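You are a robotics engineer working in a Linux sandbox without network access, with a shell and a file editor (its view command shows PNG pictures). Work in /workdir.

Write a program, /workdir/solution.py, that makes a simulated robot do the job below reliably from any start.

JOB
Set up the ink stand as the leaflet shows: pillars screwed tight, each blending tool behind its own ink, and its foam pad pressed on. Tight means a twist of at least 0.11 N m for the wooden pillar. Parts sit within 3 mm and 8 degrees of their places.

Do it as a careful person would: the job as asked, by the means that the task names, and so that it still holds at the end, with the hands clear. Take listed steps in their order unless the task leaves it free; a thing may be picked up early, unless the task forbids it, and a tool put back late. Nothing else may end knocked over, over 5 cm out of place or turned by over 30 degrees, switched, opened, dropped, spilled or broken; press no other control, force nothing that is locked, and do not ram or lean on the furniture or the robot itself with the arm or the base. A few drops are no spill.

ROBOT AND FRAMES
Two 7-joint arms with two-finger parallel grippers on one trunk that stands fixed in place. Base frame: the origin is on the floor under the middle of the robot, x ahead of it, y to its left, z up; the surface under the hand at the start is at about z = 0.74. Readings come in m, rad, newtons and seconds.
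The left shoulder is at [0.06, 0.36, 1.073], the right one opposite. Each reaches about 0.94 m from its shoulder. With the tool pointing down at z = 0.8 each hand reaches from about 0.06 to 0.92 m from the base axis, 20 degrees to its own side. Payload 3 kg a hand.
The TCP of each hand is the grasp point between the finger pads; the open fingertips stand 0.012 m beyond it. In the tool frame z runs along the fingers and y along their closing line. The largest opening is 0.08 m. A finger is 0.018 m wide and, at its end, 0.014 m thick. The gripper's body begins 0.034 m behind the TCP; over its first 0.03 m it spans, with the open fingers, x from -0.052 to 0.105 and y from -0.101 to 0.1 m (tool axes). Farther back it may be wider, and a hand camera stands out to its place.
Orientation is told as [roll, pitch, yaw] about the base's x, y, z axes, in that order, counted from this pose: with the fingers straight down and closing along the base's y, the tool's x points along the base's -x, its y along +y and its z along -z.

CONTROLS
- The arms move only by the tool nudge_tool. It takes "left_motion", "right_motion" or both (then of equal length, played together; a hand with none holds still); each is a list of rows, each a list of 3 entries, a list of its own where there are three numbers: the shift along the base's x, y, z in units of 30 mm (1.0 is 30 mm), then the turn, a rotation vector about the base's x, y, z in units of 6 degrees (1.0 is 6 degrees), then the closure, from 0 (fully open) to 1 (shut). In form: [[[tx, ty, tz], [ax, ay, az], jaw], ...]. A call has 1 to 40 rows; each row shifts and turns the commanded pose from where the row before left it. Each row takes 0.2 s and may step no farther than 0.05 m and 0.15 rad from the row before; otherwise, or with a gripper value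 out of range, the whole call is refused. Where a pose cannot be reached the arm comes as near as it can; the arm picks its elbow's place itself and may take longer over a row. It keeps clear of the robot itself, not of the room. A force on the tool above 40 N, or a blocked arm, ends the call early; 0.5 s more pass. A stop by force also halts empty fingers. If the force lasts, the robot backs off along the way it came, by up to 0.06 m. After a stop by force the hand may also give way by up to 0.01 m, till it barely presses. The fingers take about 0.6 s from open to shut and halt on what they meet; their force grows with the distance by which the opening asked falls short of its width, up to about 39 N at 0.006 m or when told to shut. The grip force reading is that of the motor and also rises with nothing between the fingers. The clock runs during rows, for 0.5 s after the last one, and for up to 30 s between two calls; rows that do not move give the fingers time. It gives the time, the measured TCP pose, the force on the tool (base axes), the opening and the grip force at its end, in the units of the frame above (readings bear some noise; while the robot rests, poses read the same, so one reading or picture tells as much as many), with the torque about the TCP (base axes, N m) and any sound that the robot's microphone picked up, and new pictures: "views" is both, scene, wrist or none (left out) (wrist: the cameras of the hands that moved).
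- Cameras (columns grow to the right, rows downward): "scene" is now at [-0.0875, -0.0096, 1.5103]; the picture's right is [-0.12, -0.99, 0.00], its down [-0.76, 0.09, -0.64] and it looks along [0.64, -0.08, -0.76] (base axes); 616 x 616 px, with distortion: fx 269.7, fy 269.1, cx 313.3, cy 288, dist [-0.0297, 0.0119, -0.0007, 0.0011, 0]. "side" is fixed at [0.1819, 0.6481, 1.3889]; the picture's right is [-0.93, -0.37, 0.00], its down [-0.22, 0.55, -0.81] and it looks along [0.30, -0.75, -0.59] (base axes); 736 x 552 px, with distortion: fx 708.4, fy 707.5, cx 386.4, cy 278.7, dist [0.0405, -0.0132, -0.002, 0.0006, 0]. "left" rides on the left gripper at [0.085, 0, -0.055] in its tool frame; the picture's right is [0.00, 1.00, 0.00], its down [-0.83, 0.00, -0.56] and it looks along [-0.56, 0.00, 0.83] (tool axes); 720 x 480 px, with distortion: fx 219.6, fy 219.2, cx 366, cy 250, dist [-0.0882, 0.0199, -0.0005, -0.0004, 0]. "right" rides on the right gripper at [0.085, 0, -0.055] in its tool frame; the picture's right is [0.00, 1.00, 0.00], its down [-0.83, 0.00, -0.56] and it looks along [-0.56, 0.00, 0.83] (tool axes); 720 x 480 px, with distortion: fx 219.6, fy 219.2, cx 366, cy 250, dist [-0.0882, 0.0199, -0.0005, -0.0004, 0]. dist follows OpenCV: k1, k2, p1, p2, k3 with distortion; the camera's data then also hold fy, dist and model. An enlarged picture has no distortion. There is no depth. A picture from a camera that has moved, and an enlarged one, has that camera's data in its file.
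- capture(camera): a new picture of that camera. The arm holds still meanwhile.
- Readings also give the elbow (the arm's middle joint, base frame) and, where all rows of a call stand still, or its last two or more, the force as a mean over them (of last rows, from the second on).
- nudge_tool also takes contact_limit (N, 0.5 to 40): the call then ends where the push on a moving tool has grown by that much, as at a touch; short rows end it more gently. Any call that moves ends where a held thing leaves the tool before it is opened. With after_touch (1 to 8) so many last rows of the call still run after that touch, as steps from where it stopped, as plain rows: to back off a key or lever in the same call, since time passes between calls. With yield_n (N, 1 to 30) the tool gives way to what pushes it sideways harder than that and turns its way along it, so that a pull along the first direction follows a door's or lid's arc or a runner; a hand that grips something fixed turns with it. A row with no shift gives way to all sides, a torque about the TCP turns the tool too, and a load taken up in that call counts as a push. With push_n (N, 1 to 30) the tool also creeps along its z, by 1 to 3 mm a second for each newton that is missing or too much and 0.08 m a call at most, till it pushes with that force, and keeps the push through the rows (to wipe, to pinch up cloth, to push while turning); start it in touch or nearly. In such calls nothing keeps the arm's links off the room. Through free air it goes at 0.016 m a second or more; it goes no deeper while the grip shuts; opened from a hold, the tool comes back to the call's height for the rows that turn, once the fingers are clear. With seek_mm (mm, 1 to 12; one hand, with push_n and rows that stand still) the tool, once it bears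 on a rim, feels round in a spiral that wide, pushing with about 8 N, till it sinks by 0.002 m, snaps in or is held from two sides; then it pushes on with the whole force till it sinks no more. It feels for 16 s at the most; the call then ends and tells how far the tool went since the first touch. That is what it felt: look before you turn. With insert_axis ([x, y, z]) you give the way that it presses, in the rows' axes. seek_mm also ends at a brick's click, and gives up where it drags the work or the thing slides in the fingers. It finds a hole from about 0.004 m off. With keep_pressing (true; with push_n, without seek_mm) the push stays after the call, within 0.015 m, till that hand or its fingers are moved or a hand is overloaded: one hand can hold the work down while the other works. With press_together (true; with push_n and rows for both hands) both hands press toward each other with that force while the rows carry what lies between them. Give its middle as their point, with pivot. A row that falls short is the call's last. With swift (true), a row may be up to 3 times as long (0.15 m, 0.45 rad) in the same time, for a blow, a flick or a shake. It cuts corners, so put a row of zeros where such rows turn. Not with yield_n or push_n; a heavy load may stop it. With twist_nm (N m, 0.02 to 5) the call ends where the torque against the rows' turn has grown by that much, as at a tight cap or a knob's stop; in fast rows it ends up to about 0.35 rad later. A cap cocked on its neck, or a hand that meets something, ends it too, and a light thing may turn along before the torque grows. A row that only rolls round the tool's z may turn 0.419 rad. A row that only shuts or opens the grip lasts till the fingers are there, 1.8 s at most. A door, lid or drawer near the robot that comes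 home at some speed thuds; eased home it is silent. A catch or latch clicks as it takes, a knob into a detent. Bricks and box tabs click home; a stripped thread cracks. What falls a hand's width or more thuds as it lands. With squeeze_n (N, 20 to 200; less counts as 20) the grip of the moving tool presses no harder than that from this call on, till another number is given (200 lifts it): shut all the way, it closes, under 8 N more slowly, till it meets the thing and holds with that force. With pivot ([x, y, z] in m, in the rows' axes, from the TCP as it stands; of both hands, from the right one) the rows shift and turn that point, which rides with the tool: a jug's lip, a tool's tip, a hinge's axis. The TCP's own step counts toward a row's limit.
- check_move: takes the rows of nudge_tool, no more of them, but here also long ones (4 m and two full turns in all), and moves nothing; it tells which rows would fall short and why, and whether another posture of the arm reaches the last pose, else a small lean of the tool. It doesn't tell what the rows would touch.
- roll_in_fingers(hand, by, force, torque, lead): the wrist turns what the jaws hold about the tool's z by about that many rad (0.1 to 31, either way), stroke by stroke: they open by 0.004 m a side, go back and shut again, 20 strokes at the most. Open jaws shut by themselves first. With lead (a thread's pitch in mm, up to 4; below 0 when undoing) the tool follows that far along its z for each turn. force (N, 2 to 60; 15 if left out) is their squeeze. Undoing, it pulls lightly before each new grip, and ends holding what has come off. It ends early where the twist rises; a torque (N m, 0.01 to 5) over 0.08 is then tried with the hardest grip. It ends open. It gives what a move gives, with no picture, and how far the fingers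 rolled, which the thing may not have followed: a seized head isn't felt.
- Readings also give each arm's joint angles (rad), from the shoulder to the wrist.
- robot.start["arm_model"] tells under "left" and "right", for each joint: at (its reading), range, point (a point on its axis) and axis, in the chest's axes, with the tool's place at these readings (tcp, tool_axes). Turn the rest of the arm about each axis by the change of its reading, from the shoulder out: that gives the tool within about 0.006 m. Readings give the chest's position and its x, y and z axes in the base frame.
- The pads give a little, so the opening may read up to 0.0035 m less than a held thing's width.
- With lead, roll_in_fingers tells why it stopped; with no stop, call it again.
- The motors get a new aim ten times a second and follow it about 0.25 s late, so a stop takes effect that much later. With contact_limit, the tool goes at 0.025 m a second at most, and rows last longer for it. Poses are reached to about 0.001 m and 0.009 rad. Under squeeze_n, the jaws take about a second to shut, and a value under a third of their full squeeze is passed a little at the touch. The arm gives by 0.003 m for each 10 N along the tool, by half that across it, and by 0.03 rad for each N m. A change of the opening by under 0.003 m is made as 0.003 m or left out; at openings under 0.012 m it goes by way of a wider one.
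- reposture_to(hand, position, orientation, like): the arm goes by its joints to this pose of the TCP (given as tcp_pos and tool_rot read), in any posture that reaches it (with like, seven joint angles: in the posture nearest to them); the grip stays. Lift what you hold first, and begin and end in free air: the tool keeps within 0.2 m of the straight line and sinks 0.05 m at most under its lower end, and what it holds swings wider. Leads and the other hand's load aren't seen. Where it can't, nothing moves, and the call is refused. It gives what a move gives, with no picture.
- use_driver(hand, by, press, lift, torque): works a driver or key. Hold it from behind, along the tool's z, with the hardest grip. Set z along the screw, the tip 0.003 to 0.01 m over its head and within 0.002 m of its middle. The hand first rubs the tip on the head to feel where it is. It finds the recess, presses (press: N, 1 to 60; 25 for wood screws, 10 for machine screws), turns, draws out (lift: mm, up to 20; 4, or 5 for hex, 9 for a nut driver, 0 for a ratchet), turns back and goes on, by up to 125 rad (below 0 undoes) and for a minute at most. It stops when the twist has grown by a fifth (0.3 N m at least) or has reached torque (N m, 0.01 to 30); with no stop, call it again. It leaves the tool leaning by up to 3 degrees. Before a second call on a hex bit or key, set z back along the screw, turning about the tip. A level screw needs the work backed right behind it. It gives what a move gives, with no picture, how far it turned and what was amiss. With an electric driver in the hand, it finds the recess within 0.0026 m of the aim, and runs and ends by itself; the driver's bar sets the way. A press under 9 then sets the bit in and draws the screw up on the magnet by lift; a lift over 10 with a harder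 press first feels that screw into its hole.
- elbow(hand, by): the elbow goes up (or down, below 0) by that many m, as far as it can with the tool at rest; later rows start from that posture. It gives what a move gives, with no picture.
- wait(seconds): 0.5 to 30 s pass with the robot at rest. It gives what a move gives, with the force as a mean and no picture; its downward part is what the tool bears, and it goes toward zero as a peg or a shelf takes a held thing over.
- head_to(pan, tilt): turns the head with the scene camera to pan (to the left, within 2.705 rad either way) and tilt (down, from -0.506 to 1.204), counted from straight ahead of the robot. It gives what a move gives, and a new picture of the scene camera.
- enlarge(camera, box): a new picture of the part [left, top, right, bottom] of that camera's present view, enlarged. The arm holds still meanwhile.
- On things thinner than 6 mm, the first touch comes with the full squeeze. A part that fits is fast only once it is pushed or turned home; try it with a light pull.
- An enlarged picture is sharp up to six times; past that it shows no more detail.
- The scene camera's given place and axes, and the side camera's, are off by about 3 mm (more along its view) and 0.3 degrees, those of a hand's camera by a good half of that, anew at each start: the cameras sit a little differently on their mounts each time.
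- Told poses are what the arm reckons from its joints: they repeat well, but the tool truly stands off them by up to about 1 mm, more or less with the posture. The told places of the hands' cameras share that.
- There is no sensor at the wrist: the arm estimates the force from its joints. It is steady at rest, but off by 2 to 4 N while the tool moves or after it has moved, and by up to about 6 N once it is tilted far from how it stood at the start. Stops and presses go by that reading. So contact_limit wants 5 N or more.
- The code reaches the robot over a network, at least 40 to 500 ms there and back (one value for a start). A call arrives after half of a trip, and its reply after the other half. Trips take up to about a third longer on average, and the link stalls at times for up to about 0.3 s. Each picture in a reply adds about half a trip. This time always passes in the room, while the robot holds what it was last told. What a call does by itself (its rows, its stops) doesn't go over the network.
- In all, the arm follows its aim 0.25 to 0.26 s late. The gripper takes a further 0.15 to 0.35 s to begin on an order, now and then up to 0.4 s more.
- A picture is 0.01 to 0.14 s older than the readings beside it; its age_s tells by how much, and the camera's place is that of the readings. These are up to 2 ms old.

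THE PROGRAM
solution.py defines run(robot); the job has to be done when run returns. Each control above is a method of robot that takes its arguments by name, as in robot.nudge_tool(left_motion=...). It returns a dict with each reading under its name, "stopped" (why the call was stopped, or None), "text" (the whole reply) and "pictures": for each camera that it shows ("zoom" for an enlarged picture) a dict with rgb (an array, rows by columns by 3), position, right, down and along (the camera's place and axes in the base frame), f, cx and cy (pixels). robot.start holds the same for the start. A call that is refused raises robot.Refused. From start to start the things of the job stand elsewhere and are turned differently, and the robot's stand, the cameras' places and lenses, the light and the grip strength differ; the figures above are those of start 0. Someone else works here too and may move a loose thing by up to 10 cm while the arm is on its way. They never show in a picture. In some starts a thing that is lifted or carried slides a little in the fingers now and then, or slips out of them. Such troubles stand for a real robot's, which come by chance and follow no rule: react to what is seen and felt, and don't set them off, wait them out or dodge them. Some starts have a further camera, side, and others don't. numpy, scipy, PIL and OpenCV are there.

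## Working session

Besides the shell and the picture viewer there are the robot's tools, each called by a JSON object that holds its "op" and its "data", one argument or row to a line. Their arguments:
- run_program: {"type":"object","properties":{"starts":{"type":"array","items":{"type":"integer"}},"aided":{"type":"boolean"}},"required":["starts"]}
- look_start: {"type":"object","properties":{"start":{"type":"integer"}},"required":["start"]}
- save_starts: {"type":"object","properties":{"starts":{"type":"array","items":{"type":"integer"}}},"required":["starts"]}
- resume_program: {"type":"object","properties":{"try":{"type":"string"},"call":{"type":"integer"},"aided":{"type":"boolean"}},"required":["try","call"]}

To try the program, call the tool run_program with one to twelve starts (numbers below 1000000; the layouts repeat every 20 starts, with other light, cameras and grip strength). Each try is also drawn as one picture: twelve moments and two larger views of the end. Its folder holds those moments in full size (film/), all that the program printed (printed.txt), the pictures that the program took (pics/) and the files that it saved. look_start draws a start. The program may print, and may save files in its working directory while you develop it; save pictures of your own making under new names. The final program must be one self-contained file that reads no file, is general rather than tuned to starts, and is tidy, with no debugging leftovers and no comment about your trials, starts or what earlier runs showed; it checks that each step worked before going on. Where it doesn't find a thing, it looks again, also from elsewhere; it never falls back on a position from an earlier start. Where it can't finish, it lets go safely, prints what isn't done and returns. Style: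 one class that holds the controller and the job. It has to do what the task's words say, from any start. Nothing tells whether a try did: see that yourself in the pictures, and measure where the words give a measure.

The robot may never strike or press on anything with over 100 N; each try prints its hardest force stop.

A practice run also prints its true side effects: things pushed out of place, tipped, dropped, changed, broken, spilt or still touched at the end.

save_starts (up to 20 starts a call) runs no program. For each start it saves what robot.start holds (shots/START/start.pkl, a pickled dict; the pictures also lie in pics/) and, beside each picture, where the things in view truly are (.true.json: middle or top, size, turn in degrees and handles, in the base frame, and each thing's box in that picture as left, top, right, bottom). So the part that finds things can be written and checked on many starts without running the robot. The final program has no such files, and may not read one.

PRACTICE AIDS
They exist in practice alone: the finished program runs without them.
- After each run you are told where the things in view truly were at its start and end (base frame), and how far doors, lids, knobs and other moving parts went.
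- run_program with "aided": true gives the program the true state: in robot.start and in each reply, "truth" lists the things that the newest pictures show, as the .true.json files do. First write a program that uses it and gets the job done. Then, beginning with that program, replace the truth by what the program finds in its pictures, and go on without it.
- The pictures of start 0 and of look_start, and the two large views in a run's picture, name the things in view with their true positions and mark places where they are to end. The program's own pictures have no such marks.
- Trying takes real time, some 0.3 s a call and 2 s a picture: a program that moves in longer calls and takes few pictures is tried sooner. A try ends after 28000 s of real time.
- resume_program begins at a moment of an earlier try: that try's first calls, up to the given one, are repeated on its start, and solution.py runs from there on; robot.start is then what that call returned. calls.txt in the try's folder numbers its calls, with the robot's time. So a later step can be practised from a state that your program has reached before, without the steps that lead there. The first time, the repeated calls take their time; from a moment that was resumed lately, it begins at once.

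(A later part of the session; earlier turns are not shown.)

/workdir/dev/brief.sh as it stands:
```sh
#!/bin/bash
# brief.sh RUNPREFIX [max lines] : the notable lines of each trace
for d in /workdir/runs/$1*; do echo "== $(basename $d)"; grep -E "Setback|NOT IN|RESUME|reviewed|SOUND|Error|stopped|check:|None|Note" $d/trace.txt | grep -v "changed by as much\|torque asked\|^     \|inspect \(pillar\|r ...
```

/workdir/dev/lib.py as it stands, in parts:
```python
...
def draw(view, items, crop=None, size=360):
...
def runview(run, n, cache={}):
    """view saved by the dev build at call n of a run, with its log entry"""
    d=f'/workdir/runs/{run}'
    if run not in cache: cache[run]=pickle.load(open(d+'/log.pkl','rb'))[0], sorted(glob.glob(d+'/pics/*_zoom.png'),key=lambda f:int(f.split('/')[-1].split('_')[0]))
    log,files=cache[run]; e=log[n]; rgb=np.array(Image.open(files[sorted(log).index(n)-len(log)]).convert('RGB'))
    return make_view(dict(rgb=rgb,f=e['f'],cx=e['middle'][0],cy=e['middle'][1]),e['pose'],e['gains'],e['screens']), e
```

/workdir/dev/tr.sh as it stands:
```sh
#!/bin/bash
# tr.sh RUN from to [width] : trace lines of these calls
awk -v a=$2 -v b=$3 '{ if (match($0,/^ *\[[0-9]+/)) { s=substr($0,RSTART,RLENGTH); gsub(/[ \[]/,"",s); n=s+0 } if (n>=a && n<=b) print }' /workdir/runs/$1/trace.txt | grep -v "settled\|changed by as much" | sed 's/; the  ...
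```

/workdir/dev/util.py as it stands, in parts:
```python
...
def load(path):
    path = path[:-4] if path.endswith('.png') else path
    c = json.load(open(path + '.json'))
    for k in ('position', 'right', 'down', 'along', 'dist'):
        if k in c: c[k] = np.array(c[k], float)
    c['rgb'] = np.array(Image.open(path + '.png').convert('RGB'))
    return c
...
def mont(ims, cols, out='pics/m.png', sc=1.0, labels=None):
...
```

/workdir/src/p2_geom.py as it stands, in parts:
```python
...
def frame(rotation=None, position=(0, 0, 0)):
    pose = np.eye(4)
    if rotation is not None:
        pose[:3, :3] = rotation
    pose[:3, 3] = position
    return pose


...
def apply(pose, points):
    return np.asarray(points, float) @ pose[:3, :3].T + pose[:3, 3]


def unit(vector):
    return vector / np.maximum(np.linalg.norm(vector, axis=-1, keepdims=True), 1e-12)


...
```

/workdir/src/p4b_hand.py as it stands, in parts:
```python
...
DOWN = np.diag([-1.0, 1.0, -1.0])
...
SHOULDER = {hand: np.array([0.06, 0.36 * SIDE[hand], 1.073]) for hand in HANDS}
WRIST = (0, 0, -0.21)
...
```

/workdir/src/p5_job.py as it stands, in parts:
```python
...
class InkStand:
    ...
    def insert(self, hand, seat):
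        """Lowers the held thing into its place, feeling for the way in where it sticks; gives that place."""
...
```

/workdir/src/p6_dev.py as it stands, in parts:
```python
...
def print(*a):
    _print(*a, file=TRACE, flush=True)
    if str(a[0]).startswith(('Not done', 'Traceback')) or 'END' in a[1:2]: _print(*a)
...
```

{"op": "run_program", "data": {
  "starts": [1,2,3,4,6,7,9,10],
  "aided": true
}}

```text
start 1: the program ran to its end; ended at 869 s after 480 calls; force stops 0; side effects: none; picture: runs/014_start1/film.png
truly, at the start (base frame, m): five hole rail middle [0.655, -0.03, 0.764], turned -90.0 degrees; brown ink cube middle [0.422, -0.095, 0.76], turned 153.0 degrees; brown blending tool middle [0.59, 0.225, 0.793], turned -90.0 degrees; brown foam pad middle [0.505, 0.24, 0.755], turned -90.0 degrees; blue ink cube middle [0.552, -0.304, 0.76], turned 82.0 degrees; blue blending tool middle [0.65, 0.2, 0.793], turned -90.0 degrees; blue foam pad middle [0.435, 0.27, 0.755], turned -90.0 degrees; green ink cube middle [0.574, -0.36, 0.76], turned 72.0 degrees; green blending tool middle [0.65, 0.25, 0.793], turned -90.0 degrees; green foam pad middle [0.505, 0.3, 0.755], turned -90.0 degrees; red ink cube middle [0.383, -0.329, 0.756], turned -60.0 degrees; red blending tool middle [0.59, 0.275, 0.793], turned -90.0 degrees; red foam pad middle [0.435, 0.21, 0.755], turned -90.0 degrees; yellow ink cube middle [0.628, -0.278, 0.76], turned 105.0 degrees; yellow blending tool middle [0.65, 0.3, 0.793], turned -90.0 degrees; yellow foam pad middle [0.505, 0.18, 0.755], turned -90.0 degrees
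truly, at the end (base frame, m): five hole rail middle [0.555, -0.03, 0.838], turned -90.0 degrees; brown ink cube middle [0.494, 0.058, 0.771], turned 90.0 degrees; brown blending tool middle [0.555, 0.058, 0.824], turned -90.0 degrees; brown foam pad middle [0.555, 0.058, 0.863], turned -135.0 degrees; blue ink cube middle [0.494, 0.013, 0.771], turned 90.0 degrees; blue blending tool middle [0.555, 0.013, 0.824], turned -90.0 degrees; blue foam pad middle [0.555, 0.013, 0.863], turned -90.0 degrees; green ink cube middle [0.494, -0.031, 0.771], turned 90.0 degrees; green blending tool middle [0.555, -0.03, 0.824], turned -90.0 degrees; green foam pad middle [0.556, -0.029, 0.863], turned -105.0 degrees; red ink cube middle [0.493, -0.074, 0.771], turned 180.0 degrees; red blending tool middle [0.555, -0.075, 0.824], turned -89.0 degrees; red foam pad middle [0.555, -0.075, 0.863], turned -90.0 degrees; yellow ink cube middle [0.494, -0.118, 0.771], turned 0.0 degrees; yellow blending tool middle [0.555, -0.119, 0.824], turned -90.0 degrees; yellow foam pad middle [0.556, -0.119, 0.863], turned -135.0 degrees
[479 869s cpu101] END []
[480 869s cpu101] END true errors {'rail': [0.0], 'cube': [1.0, 1.4, 1.4, 0.0, 1.0], 'tool': [0.5, 1.1, 0.5, 1.1, 1.1], 'pad': [0.5, 1.1, 1.5, 1.1, 1.5]}

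start 2: the program ran to its end; ended at 865 s after 448 calls; force stops 0; side effects: none; picture: runs/014_start2/film.png
truly, at the start (base frame, m): five hole rail middle [0.705, 0.02, 0.764], turned -90.0 degrees; brown ink cube middle [0.584, -0.163, 0.76], turned 100.0 degrees; brown blending tool middle [0.64, 0.275, 0.793], turned -90.0 degrees; brown foam pad middle [0.555, 0.29, 0.755], turned -90.0 degrees; blue ink cube middle [0.466, -0.159, 0.76], turned -51.0 degrees; blue blending tool middle [0.7, 0.25, 0.793], turned -90.0 degrees; blue foam pad middle [0.485, 0.32, 0.755], turned -90.0 degrees; green ink cube middle [0.432, -0.259, 0.755], turned -2.0 degrees; green blending tool middle [0.7, 0.3, 0.793], turned -90.0 degrees; green foam pad middle [0.555, 0.35, 0.755], turned -90.0 degrees; red ink cube middle [0.543, -0.25, 0.76], turned -77.0 degrees; red blending tool middle [0.64, 0.325, 0.793], turned -90.0 degrees; red foam pad middle [0.485, 0.26, 0.755], turned -90.0 degrees; yellow ink cube middle [0.667, -0.162, 0.76], turned -90.0 degrees; yellow blending tool middle [0.7, 0.35, 0.793], turned -90.0 degrees; yellow foam pad middle [0.548, 0.224, 0.755], turned -166.0 degrees
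truly, at the end (base frame, m): five hole rail middle [0.605, 0.019, 0.838], turned -90.0 degrees; brown ink cube middle [0.544, 0.108, 0.771], turned 0.0 degrees; brown blending tool middle [0.606, 0.106, 0.824], turned -90.0 degrees; brown foam pad middle [0.605, 0.106, 0.863], turned -135.0 degrees; blue ink cube middle [0.544, 0.063, 0.771], turned -90.0 degrees; blue blending tool middle [0.605, 0.062, 0.824], turned -90.0 degrees; blue foam pad middle [0.605, 0.063, 0.863], turned -90.0 degrees; green ink cube middle [0.543, 0.018, 0.771], turned -180.0 degrees; green blending tool middle [0.605, 0.019, 0.824], turned -90.0 degrees; green foam pad middle [0.606, 0.019, 0.863], turned -106.0 degrees; red ink cube middle [0.543, -0.024, 0.771], turned -90.0 degrees; red blending tool middle [0.605, -0.025, 0.824], turned -91.0 degrees; red foam pad middle [0.605, -0.024, 0.863], turned -91.0 degrees; yellow ink cube middle [0.544, -0.069, 0.771], turned 180.0 degrees; yellow blending tool middle [0.605, -0.069, 0.824], turned -90.0 degrees; yellow foam pad middle [0.606, -0.069, 0.863], turned 162.0 degrees
[447 864s cpu81] END []
[448 864s cpu81] END true errors {'rail': [1.0], 'cube': [1.0, 1.4, 2.0, 0.0, 1.4], 'tool': [2.3, 2.1, 1.1, 1.1, 1.1], 'pad': [2.1, 1.1, 1.5, 0.5, 1.5]}

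start 3: the program ran to its end; ended at 820 s after 464 calls; force stops 0; side effects: none; picture: runs/014_start3/film.png
truly, at the start (base frame, m): five hole rail middle [0.655, 0.02, 0.764], turned -90.0 degrees; brown ink cube middle [0.409, 0.081, 0.76], turned 151.0 degrees; brown blending tool middle [0.59, 0.275, 0.793], turned -90.0 degrees; brown foam pad middle [0.505, 0.29, 0.755], turned -90.0 degrees; blue ink cube middle [0.381, 0.006, 0.755], turned -84.0 degrees; blue blending tool middle [0.65, 0.25, 0.793], turned -90.0 degrees; blue foam pad middle [0.435, 0.32, 0.755], turned -90.0 degrees; green ink cube middle [0.384, -0.145, 0.757], turned 52.0 degrees; green blending tool middle [0.65, 0.3, 0.793], turned -90.0 degrees; green foam pad middle [0.514, 0.359, 0.755], turned 73.0 degrees; red ink cube middle [0.676, -0.341, 0.76], turned 54.0 degrees; red blending tool middle [0.59, 0.325, 0.793], turned -90.0 degrees; red foam pad middle [0.426, 0.272, 0.755], turned -15.0 degrees; yellow ink cube middle [0.558, -0.319, 0.76], turned -147.0 degrees; yellow blending tool middle [0.65, 0.35, 0.793], turned -90.0 degrees; yellow foam pad middle [0.505, 0.23, 0.755], turned -90.0 degrees
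truly, at the end (base frame, m): five hole rail middle [0.555, 0.02, 0.838], turned -90.0 degrees; brown ink cube middle [0.493, 0.108, 0.771], turned 90.0 degrees; brown blending tool middle [0.554, 0.108, 0.824], turned -89.0 degrees; brown foam pad middle [0.556, 0.106, 0.863], turned -90.0 degrees; blue ink cube middle [0.494, 0.064, 0.771], turned -90.0 degrees; blue blending tool middle [0.554, 0.063, 0.824], turned -89.0 degrees; blue foam pad middle [0.554, 0.063, 0.863], turned -89.0 degrees; green ink cube middle [0.492, 0.019, 0.771], turned -90.0 degrees; green blending tool middle [0.554, 0.02, 0.824], turned -90.0 degrees; green foam pad middle [0.555, 0.02, 0.863], turned 28.0 degrees; red ink cube middle [0.493, -0.024, 0.771], turned 0.0 degrees; red blending tool middle [0.554, -0.024, 0.824], turned -91.0 degrees; red foam pad middle [0.554, -0.024, 0.863], turned -15.0 degrees; yellow ink cube middle [0.492, -0.068, 0.771], turned -180.0 degrees; yellow blending tool middle [0.554, -0.069, 0.824], turned -90.0 degrees; yellow foam pad middle [0.554, -0.068, 0.863], turned -135.0 degrees
[463 820s cpu132] END []
[464 820s cpu132] END true errors {'rail': [0.0], 'cube': [0.0, 1.0, 1.4, 0.0, 1.0], 'tool': [1.1, 1.5, 1.1, 1.1, 1.5], 'pad': [2.3, 1.5, 0.5, 1.1, 1.1]}

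start 4: the program ran to its end; ended at 1344 s after 638 calls; force stops 0; side effects: none; picture: runs/014_start4/film.png
truly, at the start (base frame, m): five hole rail middle [0.555, 0.02, 0.764], turned -90.0 degrees; brown ink cube middle [0.283, 0.023, 0.755], turned 93.0 degrees; brown blending tool middle [0.49, 0.275, 0.793], turned -90.0 degrees; brown foam pad middle [0.389, 0.28, 0.755], turned 163.0 degrees; blue ink cube middle [0.361, -0.223, 0.76], turned -88.0 degrees; blue blending tool middle [0.55, 0.25, 0.793], turned -90.0 degrees; blue foam pad middle [0.335, 0.32, 0.755], turned -90.0 degrees; green ink cube middle [0.486, -0.343, 0.76], turned 112.0 degrees; green blending tool middle [0.55, 0.3, 0.793], turned -90.0 degrees; green foam pad middle [0.405, 0.35, 0.755], turned -90.0 degrees; red ink cube middle [0.579, -0.265, 0.76], turned 79.0 degrees; red blending tool middle [0.49, 0.325, 0.793], turned -90.0 degrees; red foam pad middle [0.335, 0.26, 0.755], turned -90.0 degrees; yellow ink cube middle [0.496, -0.241, 0.76], turned 177.0 degrees; yellow blending tool middle [0.55, 0.35, 0.793], turned -90.0 degrees; yellow foam pad middle [0.405, 0.23, 0.755], turned -90.0 degrees
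truly, at the end (base frame, m): five hole rail middle [0.455, 0.02, 0.838], turned -90.0 degrees; brown ink cube middle [0.392, 0.109, 0.771], turned 90.0 degrees; brown blending tool middle [0.454, 0.108, 0.824], turned -90.0 degrees; brown foam pad middle [0.453, 0.109, 0.863], turned 144.0 degrees; blue ink cube middle [0.392, 0.064, 0.771], turned -90.0 degrees; blue blending tool middle [0.454, 0.063, 0.824], turned -90.0 degrees; blue foam pad middle [0.455, 0.064, 0.863], turned 149.0 degrees; green ink cube middle [0.393, 0.02, 0.771], turned 90.0 degrees; green blending tool middle [0.454, 0.02, 0.824], turned -90.0 degrees; green foam pad middle [0.454, 0.02, 0.863], turned -106.0 degrees; red ink cube middle [0.392, -0.024, 0.771], turned 90.0 degrees; red blending tool middle [0.454, -0.024, 0.824], turned -91.0 degrees; red foam pad middle [0.453, -0.023, 0.863], turned -165.0 degrees; yellow ink cube middle [0.393, -0.068, 0.771], turned 180.0 degrees; yellow blending tool middle [0.454, -0.068, 0.824], turned -92.0 degrees; yellow foam pad middle [0.454, -0.069, 0.863], turned -135.0 degrees
[637 1343s cpu336] END []
[638 1343s cpu336] END true errors {'rail': [0.0], 'cube': [1.4, 1.0, 0.0, 1.0, 0.0], 'tool': [1.1, 1.5, 1.1, 1.1, 1.1], 'pad': [2.3, 0.5, 1.1, 2.3, 1.5]}

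start 6: the program ran to its end; ended at 1129 s after 661 calls; force stops 5, the hardest at 49 N; side effects: none; picture: runs/014_start6/film.png
truly, at the start (base frame, m): five hole rail middle [0.605, -0.08, 0.764], turned -90.0 degrees; brown ink cube middle [0.377, -0.057, 0.76], turned 64.0 degrees; brown blending tool middle [0.54, 0.175, 0.793], turned -90.0 degrees; brown foam pad middle [0.456, 0.2, 0.755], turned 22.0 degrees; blue ink cube middle [0.346, -0.435, 0.76], turned 41.0 degrees; blue blending tool middle [0.6, 0.15, 0.793], turned -90.0 degrees; blue foam pad middle [0.385, 0.22, 0.755], turned -90.0 degrees; green ink cube middle [0.365, -0.31, 0.76], turned -61.0 degrees; green blending tool middle [0.6, 0.2, 0.793], turned -90.0 degrees; green foam pad middle [0.455, 0.25, 0.755], turned -90.0 degrees; red ink cube middle [0.573, -0.326, 0.76], turned -118.0 degrees; red blending tool middle [0.54, 0.225, 0.793], turned -90.0 degrees; red foam pad middle [0.385, 0.16, 0.755], turned -90.0 degrees; yellow ink cube middle [0.406, -0.436, 0.76], turned -68.0 degrees; yellow blending tool middle [0.6, 0.25, 0.793], turned -90.0 degrees; yellow foam pad middle [0.468, 0.135, 0.755], turned -78.0 degrees
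truly, at the end (base frame, m): five hole rail middle [0.505, -0.081, 0.838], turned -90.0 degrees; brown ink cube middle [0.443, 0.008, 0.771], turned 90.0 degrees; brown blending tool middle [0.504, 0.008, 0.824], turned -91.0 degrees; brown foam pad middle [0.505, 0.008, 0.863], turned -17.0 degrees; blue ink cube middle [0.443, -0.037, 0.771], turned -88.0 degrees; blue blending tool middle [0.505, -0.037, 0.824], turned -90.0 degrees; blue foam pad middle [0.505, -0.037, 0.863], turned -91.0 degrees; green ink cube middle [0.443, -0.08, 0.771], turned 180.0 degrees; green blending tool middle [0.505, -0.081, 0.824], turned -90.0 degrees; green foam pad middle [0.505, -0.081, 0.863], turned -91.0 degrees; red ink cube middle [0.443, -0.125, 0.771], turned -179.0 degrees; red blending tool middle [0.505, -0.125, 0.824], turned -90.0 degrees; red foam pad middle [0.505, -0.125, 0.863], turned -91.0 degrees; yellow ink cube middle [0.443, -0.169, 0.771], turned -90.0 degrees; yellow blending tool middle [0.505, -0.169, 0.824], turned -90.0 degrees; yellow foam pad middle [0.505, -0.169, 0.863], turned -33.0 degrees
[660 1129s cpu173] END []
[661 1129s cpu173] END true errors {'rail': [1.0], 'cube': [0.0, 1.0, 0.0, 1.0, 1.0], 'tool': [1.1, 1.1, 1.1, 1.1, 1.1], 'pad': [0.5, 1.1, 1.1, 1.1, 1.1]}

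start 7: the program ran to its end; ended at 1136 s after 601 calls; force stops 0; side effects: none; picture: runs/014_start7/film.png
truly, at the start (base frame, m): five hole rail middle [0.555, -0.08, 0.764], turned -90.0 degrees; brown ink cube middle [0.337, -0.292, 0.76], turned 170.0 degrees; brown blending tool middle [0.49, 0.175, 0.793], turned -90.0 degrees; brown foam pad middle [0.422, 0.185, 0.755], turned 116.0 degrees; blue ink cube middle [0.324, -0.055, 0.76], turned -167.0 degrees; blue blending tool middle [0.55, 0.15, 0.793], turned -90.0 degrees; blue foam pad middle [0.335, 0.22, 0.755], turned -90.0 degrees; green ink cube middle [0.485, -0.463, 0.755], turned 90.0 degrees; green blending tool middle [0.55, 0.2, 0.793], turned -90.0 degrees; green foam pad middle [0.405, 0.25, 0.755], turned -90.0 degrees; red ink cube middle [0.299, -0.111, 0.76], turned -18.0 degrees; red blending tool middle [0.49, 0.225, 0.793], turned -90.0 degrees; red foam pad middle [0.335, 0.16, 0.755], turned -90.0 degrees; yellow ink cube middle [0.362, -0.44, 0.76], turned 57.0 degrees; yellow blending tool middle [0.55, 0.25, 0.793], turned -90.0 degrees; yellow foam pad middle [0.417, 0.117, 0.755], turned 77.0 degrees
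truly, at the end (base frame, m): five hole rail middle [0.454, -0.081, 0.838], turned -90.0 degrees; brown ink cube middle [0.393, 0.006, 0.771], turned 90.0 degrees; brown blending tool middle [0.454, 0.007, 0.824], turned -90.0 degrees; brown foam pad middle [0.454, 0.007, 0.863], turned 144.0 degrees; blue ink cube middle [0.393, -0.037, 0.771], turned 180.0 degrees; blue blending tool middle [0.454, -0.037, 0.824], turned -90.0 degrees; blue foam pad middle [0.454, -0.037, 0.863], turned -91.0 degrees; green ink cube middle [0.392, -0.081, 0.771], turned 180.0 degrees; green blending tool middle [0.454, -0.082, 0.824], turned -90.0 degrees; green foam pad middle [0.454, -0.082, 0.863], turned -90.0 degrees; red ink cube middle [0.392, -0.125, 0.771], turned -90.0 degrees; red blending tool middle [0.453, -0.126, 0.824], turned -90.0 degrees; red foam pad middle [0.454, -0.124, 0.863], turned -75.0 degrees; yellow ink cube middle [0.392, -0.169, 0.771], turned 0.0 degrees; yellow blending tool middle [0.454, -0.169, 0.824], turned -90.0 degrees; yellow foam pad middle [0.454, -0.169, 0.863], turned 152.0 degrees
[600 1136s cpu214] END []
[601 1136s cpu214] END true errors {'rail': [1.4], 'cube': [2.0, 1.0, 1.4, 1.4, 1.4], 'tool': [1.5, 1.5, 2.3, 2.9, 1.5], 'pad': [1.5, 1.5, 2.3, 1.1, 1.5]}

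start 9: the program ran to its end; ended at 991 s after 462 calls; force stops 0; side effects: none; picture: runs/014_start9/film.png
truly, at the start (base frame, m): five hole rail middle [0.655, 0.02, 0.764], turned -90.0 degrees; brown ink cube middle [0.382, -0.106, 0.755], turned 176.0 degrees; brown blending tool middle [0.59, 0.275, 0.793], turned -90.0 degrees; brown foam pad middle [0.488, 0.292, 0.755], turned -171.0 degrees; blue ink cube middle [0.43, 0.073, 0.76], turned -84.0 degrees; blue blending tool middle [0.65, 0.25, 0.793], turned -90.0 degrees; blue foam pad middle [0.435, 0.32, 0.755], turned -90.0 degrees; green ink cube middle [0.639, -0.336, 0.76], turned 19.0 degrees; green blending tool middle [0.65, 0.3, 0.793], turned -90.0 degrees; green foam pad middle [0.505, 0.35, 0.755], turned -90.0 degrees; red ink cube middle [0.536, -0.242, 0.76], turned -134.0 degrees; red blending tool middle [0.59, 0.325, 0.793], turned -90.0 degrees; red foam pad middle [0.435, 0.26, 0.755], turned -90.0 degrees; yellow ink cube middle [0.439, -0.309, 0.76], turned -10.0 degrees; yellow blending tool middle [0.65, 0.35, 0.793], turned -90.0 degrees; yellow foam pad middle [0.487, 0.242, 0.755], turned 102.0 degrees
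truly, at the end (base frame, m): five hole rail middle [0.555, 0.019, 0.838], turned -90.0 degrees; brown ink cube middle [0.494, 0.107, 0.771], turned 180.0 degrees; brown blending tool middle [0.555, 0.107, 0.824], turned -90.0 degrees; brown foam pad middle [0.554, 0.109, 0.863], turned 177.0 degrees; blue ink cube middle [0.493, 0.063, 0.771], turned -90.0 degrees; blue blending tool middle [0.556, 0.063, 0.824], turned -90.0 degrees; blue foam pad middle [0.556, 0.063, 0.863], turned -90.0 degrees; green ink cube middle [0.494, 0.02, 0.771], turned 0.0 degrees; green blending tool middle [0.556, 0.019, 0.824], turned -89.0 degrees; green foam pad middle [0.555, 0.018, 0.863], turned -111.0 degrees; red ink cube middle [0.494, -0.024, 0.771], turned 180.0 degrees; red blending tool middle [0.555, -0.026, 0.824], turned -90.0 degrees; red foam pad middle [0.555, -0.026, 0.863], turned -90.0 degrees; yellow ink cube middle [0.492, -0.068, 0.771], turned 0.0 degrees; yellow blending tool middle [0.555, -0.07, 0.824], turned -90.0 degrees; yellow foam pad middle [0.554, -0.069, 0.863], turned 77.0 degrees
[461 991s cpu109] END []
[462 991s cpu109] END true errors {'rail': [1.0], 'cube': [1.4, 1.0, 1.0, 1.0, 1.0], 'tool': [1.1, 1.5, 1.5, 2.1, 2.1], 'pad': [1.5, 1.5, 2.1, 2.1, 1.5]}

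start 10: the program ran to its end; ended at 886 s after 511 calls; force stops 0; side effects: none; picture: runs/014_start10/film.png
truly, at the start (base frame, m): five hole rail middle [0.705, -0.03, 0.764], turned -90.0 degrees; brown ink cube middle [0.621, -0.32, 0.76], turned -54.0 degrees; brown blending tool middle [0.64, 0.225, 0.793], turned -90.0 degrees; brown foam pad middle [0.555, 0.24, 0.755], turned -90.0 degrees; blue ink cube middle [0.662, -0.41, 0.757], turned 30.0 degrees; blue blending tool middle [0.7, 0.2, 0.793], turned -90.0 degrees; blue foam pad middle [0.485, 0.27, 0.755], turned -90.0 degrees; green ink cube middle [0.648, -0.238, 0.76], turned -22.0 degrees; green blending tool middle [0.7, 0.25, 0.793], turned -90.0 degrees; green foam pad middle [0.555, 0.3, 0.755], turned -90.0 degrees; red ink cube middle [0.569, -0.226, 0.76], turned -15.0 degrees; red blending tool middle [0.64, 0.275, 0.793], turned -90.0 degrees; red foam pad middle [0.471, 0.199, 0.755], turned -46.0 degrees; yellow ink cube middle [0.485, -0.27, 0.76], turned -80.0 degrees; yellow blending tool middle [0.7, 0.3, 0.793], turned -90.0 degrees; yellow foam pad middle [0.559, 0.163, 0.755], turned -109.0 degrees
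truly, at the end (base frame, m): five hole rail middle [0.605, -0.031, 0.838], turned -90.0 degrees; brown ink cube middle [0.544, 0.056, 0.771], turned -90.0 degrees; brown blending tool middle [0.605, 0.056, 0.824], turned -90.0 degrees; brown foam pad middle [0.605, 0.057, 0.863], turned -135.0 degrees; blue ink cube middle [0.544, 0.013, 0.771], turned 90.0 degrees; blue blending tool middle [0.605, 0.013, 0.824], turned -90.0 degrees; blue foam pad middle [0.604, 0.014, 0.863], turned -90.0 degrees; green ink cube middle [0.543, -0.031, 0.771], turned -90.0 degrees; green blending tool middle [0.604, -0.031, 0.824], turned -90.0 degrees; green foam pad middle [0.604, -0.03, 0.863], turned -106.0 degrees; red ink cube middle [0.543, -0.075, 0.771], turned -91.0 degrees; red blending tool middle [0.605, -0.075, 0.824], turned -90.0 degrees; red foam pad middle [0.605, -0.075, 0.863], turned -46.0 degrees; yellow ink cube middle [0.543, -0.119, 0.771], turned -90.0 degrees; yellow blending tool middle [0.605, -0.119, 0.824], turned -88.0 degrees; yellow foam pad middle [0.605, -0.118, 0.863], turned -160.0 degrees
[510 886s cpu63] END []
[511 886s cpu63] END true errors {'rail': [1.0], 'cube': [2.2, 1.4, 1.0, 1.0, 1.0], 'tool': [2.1, 1.1, 1.5, 1.1, 1.1], 'pad': [1.1, 1.1, 1.1, 1.1, 0.5]}
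```

```bash
cd /workdir; tail -6 runs/014_start1/trace.txt | cut -c1-200; dev/brief.sh 014 24
```

```text
                                                                               ~~~~~~^^^^^^
  File "solution.py", line 916, in tool
    rotation = Rotation.from_euler("xyz", self.readings[hand + "_tool_rot"]).as_matrix()
                                                        ~~~~~^~~~~~~~~~~~~
TypeError: unsupported operand type(s) for +: 'NoneType' and 'str'

== 014_start1
[478 861s] reviewed [(0.94, 2.4), (0.96, 2.4), (0.91, 2.0), (0.96, 2.2), (0.96, 2.2), (0.95, 0.6), (0.96, 0.9), (0.94, 1.1), (0.95, 0.8), (0.97, 1.0)]
TypeError: unsupported operand type(s) for +: 'NoneType' and 'str'
== 014_start10
[478 842s] NOT IN PLACE pad [1.5, -1.2, -0.2] 0.0
[509 878s] reviewed [(0.95, 0.3), (0.96, 0.3), (0.94, 0.5), (0.93, 0.5), (0.96, 0.8), (0.96, 1.1), (0.96, 1.1), (0.95, 1.1), (0.95, 1.4), (0.95, 1.7)]
TypeError: unsupported operand type(s) for +: 'NoneType' and 'str'
== 014_start2
[446 857s] reviewed [(0.89, 1.1), (0.92, 0.9), (0.91, 1.0), (0.86, 0.9), (0.92, 1.1), (0.92, 0.9), (0.93, 0.9), (0.93, 0.9), (0.92, 0.7), (0.91, 1.1)]
TypeError: unsupported operand type(s) for +: 'NoneType' and 'str'
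== 014_start3
[462 814s] reviewed [(0.82, 0.5), (0.87, 0.7), (0.87, 1.8), (0.86, 1.0), (0.85, 1.1), (0.89, 0.8), (0.9, 0.7), (0.9, 1.6), (0.91, 1.4), (0.92, 1.8)]
TypeError: unsupported operand type(s) for +: 'NoneType' and 'str'
== 014_start4
  [48] nudge_tool stopped: stopped in row 4 (right hand): the held thing left the tool [0.566, -0.3264, 0.7916] [0.12, 0.461, -0.082, 2.229, 0.38, 0.6
Setback: stopped in row 4 (right hand): the held thing left the tool
Setback: something is in the way of the fingers at the pillar
  [106] check: right hand would fall short: row 11, 12 (row 11: joint 1 at its end (1 is at the shoulder); short by 0.046 m and 0.0 rad; another postu
  [108] check: right hand would fall short: row 11, 12 (row 11: joint 1 at its end (1 is at the shoulder); short by 0.046 m and 0.052 rad; another pos
  [110] check: right hand would fall short: row 11, 12 (row 11: joint 1 at its end (1 is at the shoulder); short by 0.046 m and 0.052 rad; another pos
  [112] check: right hand would fall short: row 11, 12 (row 11: joint 1 at its end (1 is at the shoulder); short by 0.045 m and 0.105 rad; another pos
  [114] check: right hand would fall short: row 11, 12 (row 11: joint 1 at its end (1 is at the shoulder); short by 0.046 m and 0.105 rad; another pos
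  [116] check: right hand would fall short: row 11, 12 (row 11: joint 1 at its end (1 is at the shoulder); short by 0.045 m and 0.157 rad; another pos
  [118] check: right hand would fall short: row 11, 12 (row 11: joint 1 at its end (1 is at the shoulder); short by 0.045 m and 0.209 rad; another pos
  [120] check: right hand would fall short: row 11, 12 (row 11: joint 1 at its end (1 is at the shoulder); short by 0.046 m and 0.175 rad; another pos
[120 287s] plan pillar 0 None
  [123] check: left hand would fall short: row 6 (row 6: the arm is stretched; short by 0.05 m and 0.0 rad; no clear posture reaches the last pose fro
  [130] check: left hand would fall short: row 6 (row 6: the arm is stretched; short by 0.04 m and 0.0 rad; no clear posture reaches the last pose fro
  [146] check: right hand would fall short: row 11, 12 (row 11: joint 1 at its end (1 is at the shoulder); short by 0.045 m and 0.175 rad; another pos
  [148] check: right hand would fall short: row 11, 12 (row 11: joint 1 at its end (1 is at the shoulder); short by 0.045 m and 0.314 rad; another pos
  [150] check: right hand would fall short: row 11, 12 (row 11: joint 1 at its end (1 is at the shoulder); short by 0.045 m and 0.367 rad; another pos
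  [152] check: right hand would fall short: row 11, 12 (row 11: joint 1 at its end (1 is at the shoulder); short by 0.045 m and 0.209 rad; another pos
  [154] check: right hand would fall short: row 11, 12 (row 11: joint 1 at its end (1 is at the shoulder); short by 0.045 m and 0.419 rad; another pos
  [156] check: right hand would fall short: row 11, 12 (row 11: joint 1 at its end (1 is at the shoulder); short by 0.045 m and 0.454 rad; another pos
  [158] check: right hand would fall short: row 11, 12 (row 11: joint 1 at its end (1 is at the shoulder); short by 0.045 m and 0.279 rad; another pos
  [160] check: right hand would fall short: row 11, 12 (row 11: joint 1 at its end (1 is at the shoulder); short by 0.045 m and 0.524 rad; another pos
[160 352s] plan pillar 0 None
  [162] check: right hand would fall short: row 11, 12 (row 11: joint 1 at its end (1 is at the shoulder); short by 0.048 m and 0.244 rad; another pos
== 014_start6
Setback: the base plate or the leaflet cannot be seen
Setback: the base plate or the leaflet cannot be seen
Setback: the base plate or the leaflet cannot be seen
Setback: the base plate or the leaflet cannot be seen
  [194] nudge_tool stopped: stopped in row 4 (right hand): the held thing left the tool [0.514, -0.3399, 0.8319] [0.897, 0.314, -0.771, 2.524, 0.534, 
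Setback: stopped in row 4 (right hand): the held thing left the tool
[196 367s] held pillar None open 0.005 change [0.0, 0.0, 0.0] [-0.0, 0.0, 0.0] 
  [197] nudge_tool stopped: stopped in row 2 (right hand): the force on the tool passed its limit at 45 N (the readings are from after the stop) [0.51
[198 369s] held pillar None open 0.005 change [0.0, 0.0, 0.0] [-0.0, 0.0, 0.0] 
  [199] nudge_tool stopped: stopped in row 2 (right hand): the force on the tool passed its limit at 43 N (the readings are from after the stop) [0.51
[200 372s] held pillar None open 0.005 change [0.0, 0.0, 0.0] [-0.0, 0.0, 0.0] 
  [201] nudge_tool stopped: stopped in row 2 (right hand): the force on the tool passed its limit at 49 N (the readings are from after the stop) [0.47
  [202] nudge_tool stopped: stopped in row 4 (right hand): the force on the tool passed its limit at 40 N (the readings are from after the stop) [0.52
[203 376s] held pillar None open 0.005 change [0.0, 0.0, 0.0] [-0.0, 0.0, 0.0] 
  [204] nudge_tool stopped: stopped in row 2 (right hand): the force on the tool passed its limit at 49 N (the readings are from after the stop) [0.45
  [253] nudge_tool stopped: stopped in row 4 (right hand): the held thing left the tool [0.6048, -0.0806, 0.7994] [0.389, 0.609, 0.084, 1.963, -0.098,
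Setback: stopped in row 4 (right hand): the held thing left the tool
  [319] check: right hand would fall short: row 11, 12 (row 11: joint 1, 6 at its end (1 is at the shoulder); short by 0.017 m and 0.017 rad; another 
  [337] check: right hand would fall short: row 6 (row 6: joint 1 at its end (1 is at the shoulder); short by 0.028 m and 0.0 rad; another posture of 
  [358] check: right hand would fall short: row 4, 5, 6 (row 4: the arm would meet the robot's body; short by 0.073 m and 0.14 rad; another posture of
[575 1008s] NOT IN PLACE pad [1.9, -1.2, -0.6] 0.0
[658 1116s] reviewed [(0.95, 0.6), (0.89, 0.9), (0.95, 0.9), (0.94, 1.1), (0.95, 1.1), (0.94, 0.9), (0.95, 1.0), (0.95, 0.6), (0.96, 0.7), (0.96, 1.1)
TypeError: unsupported operand type(s) for +: 'NoneType' and 'str'
== 014_start7
Setback: the cube does not go into its place
Setback: the cube does not go into its place
[335 747s] NOT IN PLACE cube [0.3, 0.1, 3.2] 14.0
Setback: the cube is not where it was
[357 792s] RESUME cube 1
[599 1128s] reviewed [(0.91, 1.2), (0.9, 0.3), (0.93, 0.6), (0.86, 0.2), (0.9, 1.8), (0.93, 0.7), (0.95, 1.5), (0.92, 1.8), (0.92, 2.1), (0.94, 2.1)]
TypeError: unsupported operand type(s) for +: 'NoneType' and 'str'
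== 014_start9
Setback: the cube is not where it was
[460 983s] reviewed [(0.94, 0.9), (0.95, 1.0), (0.94, 1.2), (0.96, 1.0), (0.97, 0.7), (0.96, 0.9), (0.97, 0.8), (0.96, 0.5), (0.96, 0.3), (0.97, 0.5)]
TypeError: unsupported operand type(s) for +: 'NoneType' and 'str'
```

```bash
cd /workdir
dev/tr.sh 014_start4 36 215 190 | grep -v "check:\|^     \(cube\|tool\|pad\|rail\)"; grep "\[106\]" runs/014_start4/trace.txt
```

```text
[36 70s] survey [93.6 281.1 44.0]
     pillar 0.81 None [551.9 -311.5 764.6] tilt 91.7 yaw 130.1 
     pillar 0.76 None [526.3 -382.7 754.6] tilt 77.0 yaw 85.7 
[36 70s] ADVANCE pillar
[39 102s] plan pillar 0 right cost 3.7 final False open 0.036 pick [564.4 -326.1 768.4] rpy [0.0 -15.7 130.6] place [439.9 -58.0 819.3] rpy [0.0 76.0 150.0]
[41 111s] inspect pillar 0.94 None [553.3 -311.2 762.3] tilt 89.8 yaw -44.2 
[43 111s] plan pillar 0 right cost 2.7 final False open 0.036 pick [565.7 -325.7 766.7] rpy [-0.0 -13.8 130.6] place [439.9 -58.0 819.3] rpy [0.0 76.0 150.0]
  [48] nudge_tool stopped: stopped in row 4 (right hand): the held thing left the tool [0.566 -0.3264 0.7916] [0.12 0.461 -0.082 2.229 0.38 0.644 -2.555] [1.1 -0.2 1.5]
Setback: stopped in row 4 (right hand): the held thing left the tool
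[63 150s] survey [93.5 279.2 44.1]
     pillar 0.94 None [557.7 -313.9 762.8] tilt 88.8 yaw -49.1 
     pillar 0.9 None [524.4 -380.7 757.5] tilt 83.0 yaw 69.2 
[63 150s] ADVANCE pillar
[66 183s] plan pillar 0 right cost 3.8 final False open 0.036 pick [570.0 -328.4 767.5] rpy [0.0 -12.8 130.4] place [439.9 -58.0 819.3] rpy [0.0 76.0 150.0]
[68 192s] inspect pillar 0.92 None [557.9 -313.3 762.6] tilt 89.9 yaw -44.1 
[70 192s] plan pillar 0 right cost 2.8 final False open 0.036 pick [570.3 -327.8 767.0] rpy [-0.0 -13.9 130.7] place [439.9 -58.0 819.3] rpy [0.0 76.0 150.0]
Setback: something is in the way of the fingers at the pillar
[86 224s] survey [93.8 280.8 44.0]
     pillar 0.95 None [557.6 -314.0 763.3] tilt 89.5 yaw -49.5 
     pillar 0.88 None [524.9 -380.8 757.0] tilt 83.1 yaw 113.2 
[86 224s] ADVANCE pillar
[89 258s] plan pillar 0 right cost 3.8 final False open 0.036 pick [569.9 -328.5 767.9] rpy [0.0 -13.5 130.5] place [439.9 -58.0 819.3] rpy [0.0 76.0 150.0]
[91 266s] inspect pillar 0.95 None [558.5 -314.0 763.4] tilt 89.8 yaw -49.7 
[93 266s] plan pillar 0 right cost 2.8 final False open 0.036 pick [570.9 -328.4 767.9] rpy [0.0 -13.8 130.7] place [439.9 -58.0 819.3] rpy [0.0 76.0 150.0]
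[100 280s] held pillar [0.97 0.97] open 0.0226 change [-1.1 -0.1 0.7] [0.2 -0.0 0.8] 
[102 284s] release at [443.2 -60.1 800.9] tilt 0.1 yaw -30.0 [-0.7 -0.1 2.4] [2.859 -1.616 -1.922 2.395 -2.67 2.501 -0.829]
[104 287s] ADVANCE pillar
[120 287s] plan pillar 0 None
[126 306s] plan pillar 0 right cost 4.4 final False open 0.036 pick [517.3 -364.0 763.6] rpy [0.0 -7.1 -65.8] place [438.9 -179.0 801.3] rpy [0.0 76.0 165.0]
[128 312s] inspect pillar 0.94 None [525.3 -379.8 758.0] tilt 82.0 yaw 113.4 
[133 320s] plan pillar 0 right cost 4.1 final False open 0.036 pick [517.5 -363.2 765.0] rpy [0.0 -6.0 -64.8] place [438.9 -179.0 801.3] rpy [0.0 76.0 165.0]
[140 345s] held pillar [0.94 0.94] open 0.0226 change [-1.3 -0.1 0.6] [0.1 0.7 0.2] 
[142 349s] release at [442.9 -180.4 783.0] tilt 0.0 yaw -14.7 [-0.4 -0.3 1.3] [2.784 -0.838 -2.199 2.742 -2.447 1.852 -0.401]
[144 352s] ADVANCE pillar
[160 352s] plan pillar 0 None
[169 372s] plan pillar 0 left cost 3.8 final True open 0.036 pick [442.9 -180.4 807.5] rpy [0.0 0.0 -30.0] place [454.5 149.0 825.7] rpy [-0.0 0.0 -30.0]
[171 380s] inspect pillar 0.94 None [442.0 -182.2 782.2] tilt 0.9 yaw -14.7 
[173 380s] plan pillar 0 left cost 3.0 final True open 0.036 pick [442.0 -182.2 806.7] rpy [0.0 0.0 -30.0] place [454.5 149.0 825.7] rpy [-0.0 0.0 -30.0]
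[179 393s] held pillar [0.95 0.95] open 0.0238 change [-1.4 -0.1 0.1] [-0.2 1.4 0.0] 
[179 393s] seat shift [-0.2 -0.4 -0.3 0.0 0.0 -0.8] q 0.99
[182 398s] release at [455.6 147.1 804.1] tilt 0.3 yaw -14.8 [0.5 -0.3 1.5] [-0.147 0.25 0.572 2.573 -0.382 0.36 0.248]
  [185] rolled {'fingers rolled': 19.722 'strokes': 7} [0.4546 0.1482 0.8276] [0.26 0.31 0.05]
  [186] roll_in_fingers stopped: the twist at the wrist rose to the torque asked for
  [186] rolled {'fingers rolled': 4.992 'strokes': 4} [0.4545 0.1473 0.8264] [0.02 0.14 -0.11]
[188 505s] inspect pillar 0.96 None [453.3 146.8 799.9] tilt 0.4 yaw -15.0 
[188 505s] IN PLACE pillar [-1.2 -0.5 -0.3] 0.4
[188 505s] ADVANCE pillar
[190 505s] plan pillar 1 left cost 2.6 final True open 0.036 pick [443.2 -60.1 825.4] rpy [0.0 0.0 -135.0] place [454.3 -107.0 825.7] rpy [-0.0 -0.0 -135.0]
[192 510s] inspect pillar 0.94 None [442.2 -62.6 799.4] tilt 0.8 yaw -30.0 
[194 510s] plan pillar 1 left cost 2.6 final True open 0.036 pick [442.2 -62.6 824.2] rpy [0.0 0.0 -135.0] place [454.3 -107.0 825.7] rpy [-0.0 -0.0 -135.0]
[200 521s] held pillar [0.96 0.96] open 0.0238 change [-0.6 -0.1 -0.3] [-0.3 1.8 0.0] 
[200 521s] seat shift [0.2 -0.3 0.1 -0.1 0.0 -0.5] q 0.98
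[203 526s] release at [453.4 -109.2 804.4] tilt 0.6 yaw -29.6 [-2.1 0.6 0.8] [0.251 0.672 0.637 1.948 -0.572 0.712 -1.119]
  [206] rolled {'fingers rolled': 18.151 'strokes': 7} [0.4544 -0.1079 0.8268] [0.0 0.09 -0.05]
  [207] roll_in_fingers stopped: the twist at the wrist rose to the torque asked for
  [207] rolled {'fingers rolled': 6.789 'strokes': 5} [0.4536 -0.1085 0.8269] [0.19 0.18 0.08]
[209 642s] inspect pillar 0.97 None [454.1 -109.0 799.8] tilt 0.6 yaw -30.0 
[209 642s] IN PLACE pillar [0.4 -0.4 -0.2] 0.6
[209 642s] ADVANCE rail
[211 642s] plan rail 0 left cost 2.8 final True open 0.052 pick [555.0 20.1 773.3] rpy [0.0 0.0 -89.5] place [454.4 21.0 843.2] rpy [-0.0 0.0 -90.0]
[213 646s] inspect rail 0.98 None [553.9 19.5 763.5] tilt 2.0 yaw -0.4 | five err [-1.1 -0.5 -0.5] t0
[215 646s] plan rail 0 left cost 2.7 final True open 0.052 pick [553.9 19.5 773.3] rpy [0.0 0.0 -90.4] place [454.4 21.0 843.2] rpy [-0.0 0.0 -90.0]
  [106] check: right hand would fall short: row 11, 12 (row 11: joint 1 at its end (1 is at the shoulder); short by 0.046 m and 0.0 rad; another posture of the arm reaches the last pose)
```

```bash
cd /workdir && cat > /tmp/a.py <<'E'
import sys,re; sys.path.insert(0,'/workdir/dev')
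from lib import *
for f in sorted(glob.glob('/workdir/runs/01[124]*/trace.txt')):
    plan=None
    for l in open(f):
        if ' plan ' in l and 'final' in l: plan=l
        if 'release at' in l and plan and 'final False' in plan:
            L=[eval(x) for x in re.findall(r'\[[-0-9., ]+\]',plan)]; h=re.search('left|right',plan).group()
            T=frame(Rotation.from_euler('xyz',L[3],degrees=True).as_matrix()@DOWN,np.array(L[2])/1000); w=apply(T,WRIST)-SHOULDER[h]; u=unit(w[:2])
            print(f.split('/')[-2],h,'pickyaw',L[1][2],'place',np.round(L[2][:2]),L[3][1:],'reach %.2f out %.2f tang %.2f'%(np.linalg.norm(w),u@T[:2,2],u[0]*T[1,2]-u[1]*T[0,2]),np.round(eval(re.findall(r'\[[-0-9., ]+\]',l)[-1]),1))
s=pickle.load(open('/workdir/shots/0/start.pkl','rb')); m=s['arm_model']['right']
print(m)
E
OMP_NUM_THREADS=1 python /tmp/a.py; grep -n "repost" runs/014_*/calls.txt | cut -c1-160 | head; sed -n '72,74p' runs/014_start4/calls.txt | cut -c1-300; grep -A1 "\[7[0-3]" runs/014_start4/trace.txt | cut -c1-200
```

```text
012_start0 right pickyaw 48.1 place [ 545. -144.] [-55.0, 90.0] reach 0.50 out 0.07 tang 0.82 [-1.   1.1  1.1  2.4  0.1  0.2 -1.8]
012_start0 right pickyaw 52.5 place [ 606. -316.] [76.0, 75.0] reach 0.68 out -0.58 tang -0.78 [ 1.1  1.2 -0.8  1.6 -0.2  1.4 -0.9]
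012_start16 right pickyaw -179.2 place [ 507. -315.] [76.0, 75.0] reach 0.60 out -0.63 tang -0.73 [ 0.2  1.  -0.3  1.4  0.4  2.1  0. ]
012_start5 right pickyaw 154.0 place [ 655. -296.] [68.0, 90.0] reach 0.68 out -0.37 tang -0.85 [ 0.4  0.9 -0.   1.6 -1.   1.5 -0.6]
012_start8 right pickyaw 1.0 place [448. -66.] [76.0, 45.0] reach 0.72 out -0.97 tang -0.09 [-2.  -1.2  2.5  1.2  0.3  2.2 -0.4]
014_start1 right pickyaw 97.5 place [542. -46.] [76.0, 135.0] reach 0.60 out -0.15 tang -0.96 [ 1.6  1.  -0.8  2.  -0.8  1.  -0.7]
014_start1 right pickyaw -156.7 place [ 581. -226.] [68.0, 150.0] reach 0.46 out 0.42 tang -0.83 [ 0.5  0.5 -0.   2.3 -2.   1.  -0.3]
014_start10 right pickyaw 140.2 place [ 592. -107.] [76.0, 135.0] reach 0.59 out -0.01 tang -0.97 [ 1.5  1.  -0.8  2.  -1.   0.9 -0.6]
014_start10 right pickyaw 127.8 place [ 712. -207.] [68.0, 135.0] reach 0.62 out 0.25 tang -0.89 [ 0.8  0.9 -0.4  1.8 -1.4  0.9 -0.6]
014_start3 right pickyaw 171.1 place [ 601. -178.] [68.0, 150.0] reach 0.50 out 0.36 tang -0.85 [ 0.5  0.6  0.1  2.2 -1.9  1.1 -0.4]
014_start4 right pickyaw 130.7 place [440. -58.] [76.0, 150.0] reach 0.50 out -0.06 tang -0.97 [ 2.9 -1.6 -1.9  2.4 -2.7  2.5 -0.8]
014_start4 right pickyaw -64.8 place [ 439. -179.] [76.0, 165.0] reach 0.37 out 0.38 tang -0.89 [ 2.8 -0.8 -2.2  2.7 -2.4  1.9 -0.4]
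014_start6 right pickyaw -16.2 place [ 491. -157.] [60.0, 135.0] reach 0.47 out -0.04 tang -0.87 [-0.1  0.6  0.8  2.4 -1.6  1.4 -0.4]
014_start6 right pickyaw 92.4 place [ 512. -336.] [76.0, 120.0] reach 0.46 out 0.00 tang -0.97 [ 1.8  1.4 -1.1  2.5 -0.2  0.4 -0.9]
014_start7 right pickyaw 124.9 place [ 502. -316.] [76.0, 135.0] reach 0.42 out 0.22 tang -0.95 [ 1.9  1.5 -1.1  2.6 -0.5  0.  -0.6]
{'at': [0.09547, -0.244, 0.09948, 2.44503, 0.0295, 0.93951, 0.17366], 'range': [[-2.86234, 2.86234], [-1.72788, 1.72788], [-2.86234, 2.86234], [0.10472, 3.03687], [-2.86234, 2.86234], [-0.57596, 3.12414], [-3.64774, 2.07694]], 'point': [[0.06, -0.36, 0.0], [0.06, -0.36, 0.0], [-0.016, -0.3673, 0.3066], [0.0625, -0.3515, 0.3265], [0.4153, -0.2869, 0.1665], [0.4153, -0.2869, 0.1665], [0.502, -0.2716, 0.0595]], 'axis': [[0.0, 0.0, 1.0], [-0.0953, 0.9955, 0.0], [-0.2405, -0.023, 0.9704], [-0.1907, 0.9814, -0.024], [0.7951, 0.1401, -0.5901], [-0.1736, 0.9848, -0.0001], [0.0002, -0.0001, -1.0]], 'slides': [False, False, False, False, False, False, False], 'tcp': [0.5021, -0.2716, -0.0405], 'tool_axes': [[-1.0, -0.0009, -0.0002], [-0.0009, 1.0, -0.0001], [0.0002, -0.0001, -1.0]]}
runs/014_start1/calls.txt:238:238 554.2 s reposture_to
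runs/014_start3/calls.txt:228:228 528.3 s reposture_to
runs/014_start4/calls.txt:167:167 372.4 s reposture_to
runs/014_start6/calls.txt:660:660 1128.8 s reposture_to
runs/014_start7/calls.txt:351:351 782.3 s reposture_to
runs/014_start9/calls.txt:224:224 626.6 s reposture_to
72 197.1 s nudge_tool
73 199.5 s nudge_tool
74 205.5 s nudge_tool
[70 192s cpu147] plan pillar 0 right cost 2.8 final False open 0.036 pick [570.3, -327.8, 767.0] rpy [-0.0, -13.9, 130.7] place [439.9, -58.0, 819.3] rpy [0.0, 76.0, 150.0]
  [72] nudge_tool stopped: stopped in row 3 (right hand): the force on the tool changed by as much as was asked
Setback: something is in the way of the fingers at the pillar
```

```bash
cd /workdir && cat > /tmp/a.py <<'E'
import sys,re; sys.path.insert(0,'/workdir/dev')
from lib import *
run='014_start6'
log=pickle.load(open(f'runs/{run}/log.pkl','rb'))[0]
ns=[n for n in log if log[n]['camera']=='scene']; print(ns)
fx=log[max(log)]['fixtures']; plate=fx['plate']; print((inverse(plate)@fx['leaflet']).round(3))
ims=[]
for n in ns[:3]+ns[-2:]:
    v,e=runview(run,n); ims.append(draw(v,[]))
mont(ims,3,sc=.6)
E
OMP_NUM_THREADS=1 python /tmp/a.py
```

```text
[5, 6, 7, 9, 10, 11, 13, 14, 15, 17, 18, 19, 26, 27, 28, 30, 31, 32, 34, 35, 36, 38, 39, 40, 47, 48, 49, 51, 52, 53, 55, 56, 57, 59, 60, 61, 68, 69, 70, 72, 73, 74, 76, 77, 78, 80, 81, 82, 89, 90, 91, 93, 94, 95]
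[[ 0.499 -0.022 -0.866  0.306]
 [ 0.012  1.    -0.019 -0.135]
 [ 0.866 -0.001  0.499  0.103]
 [ 0.     0.     0.     1.   ]]
```

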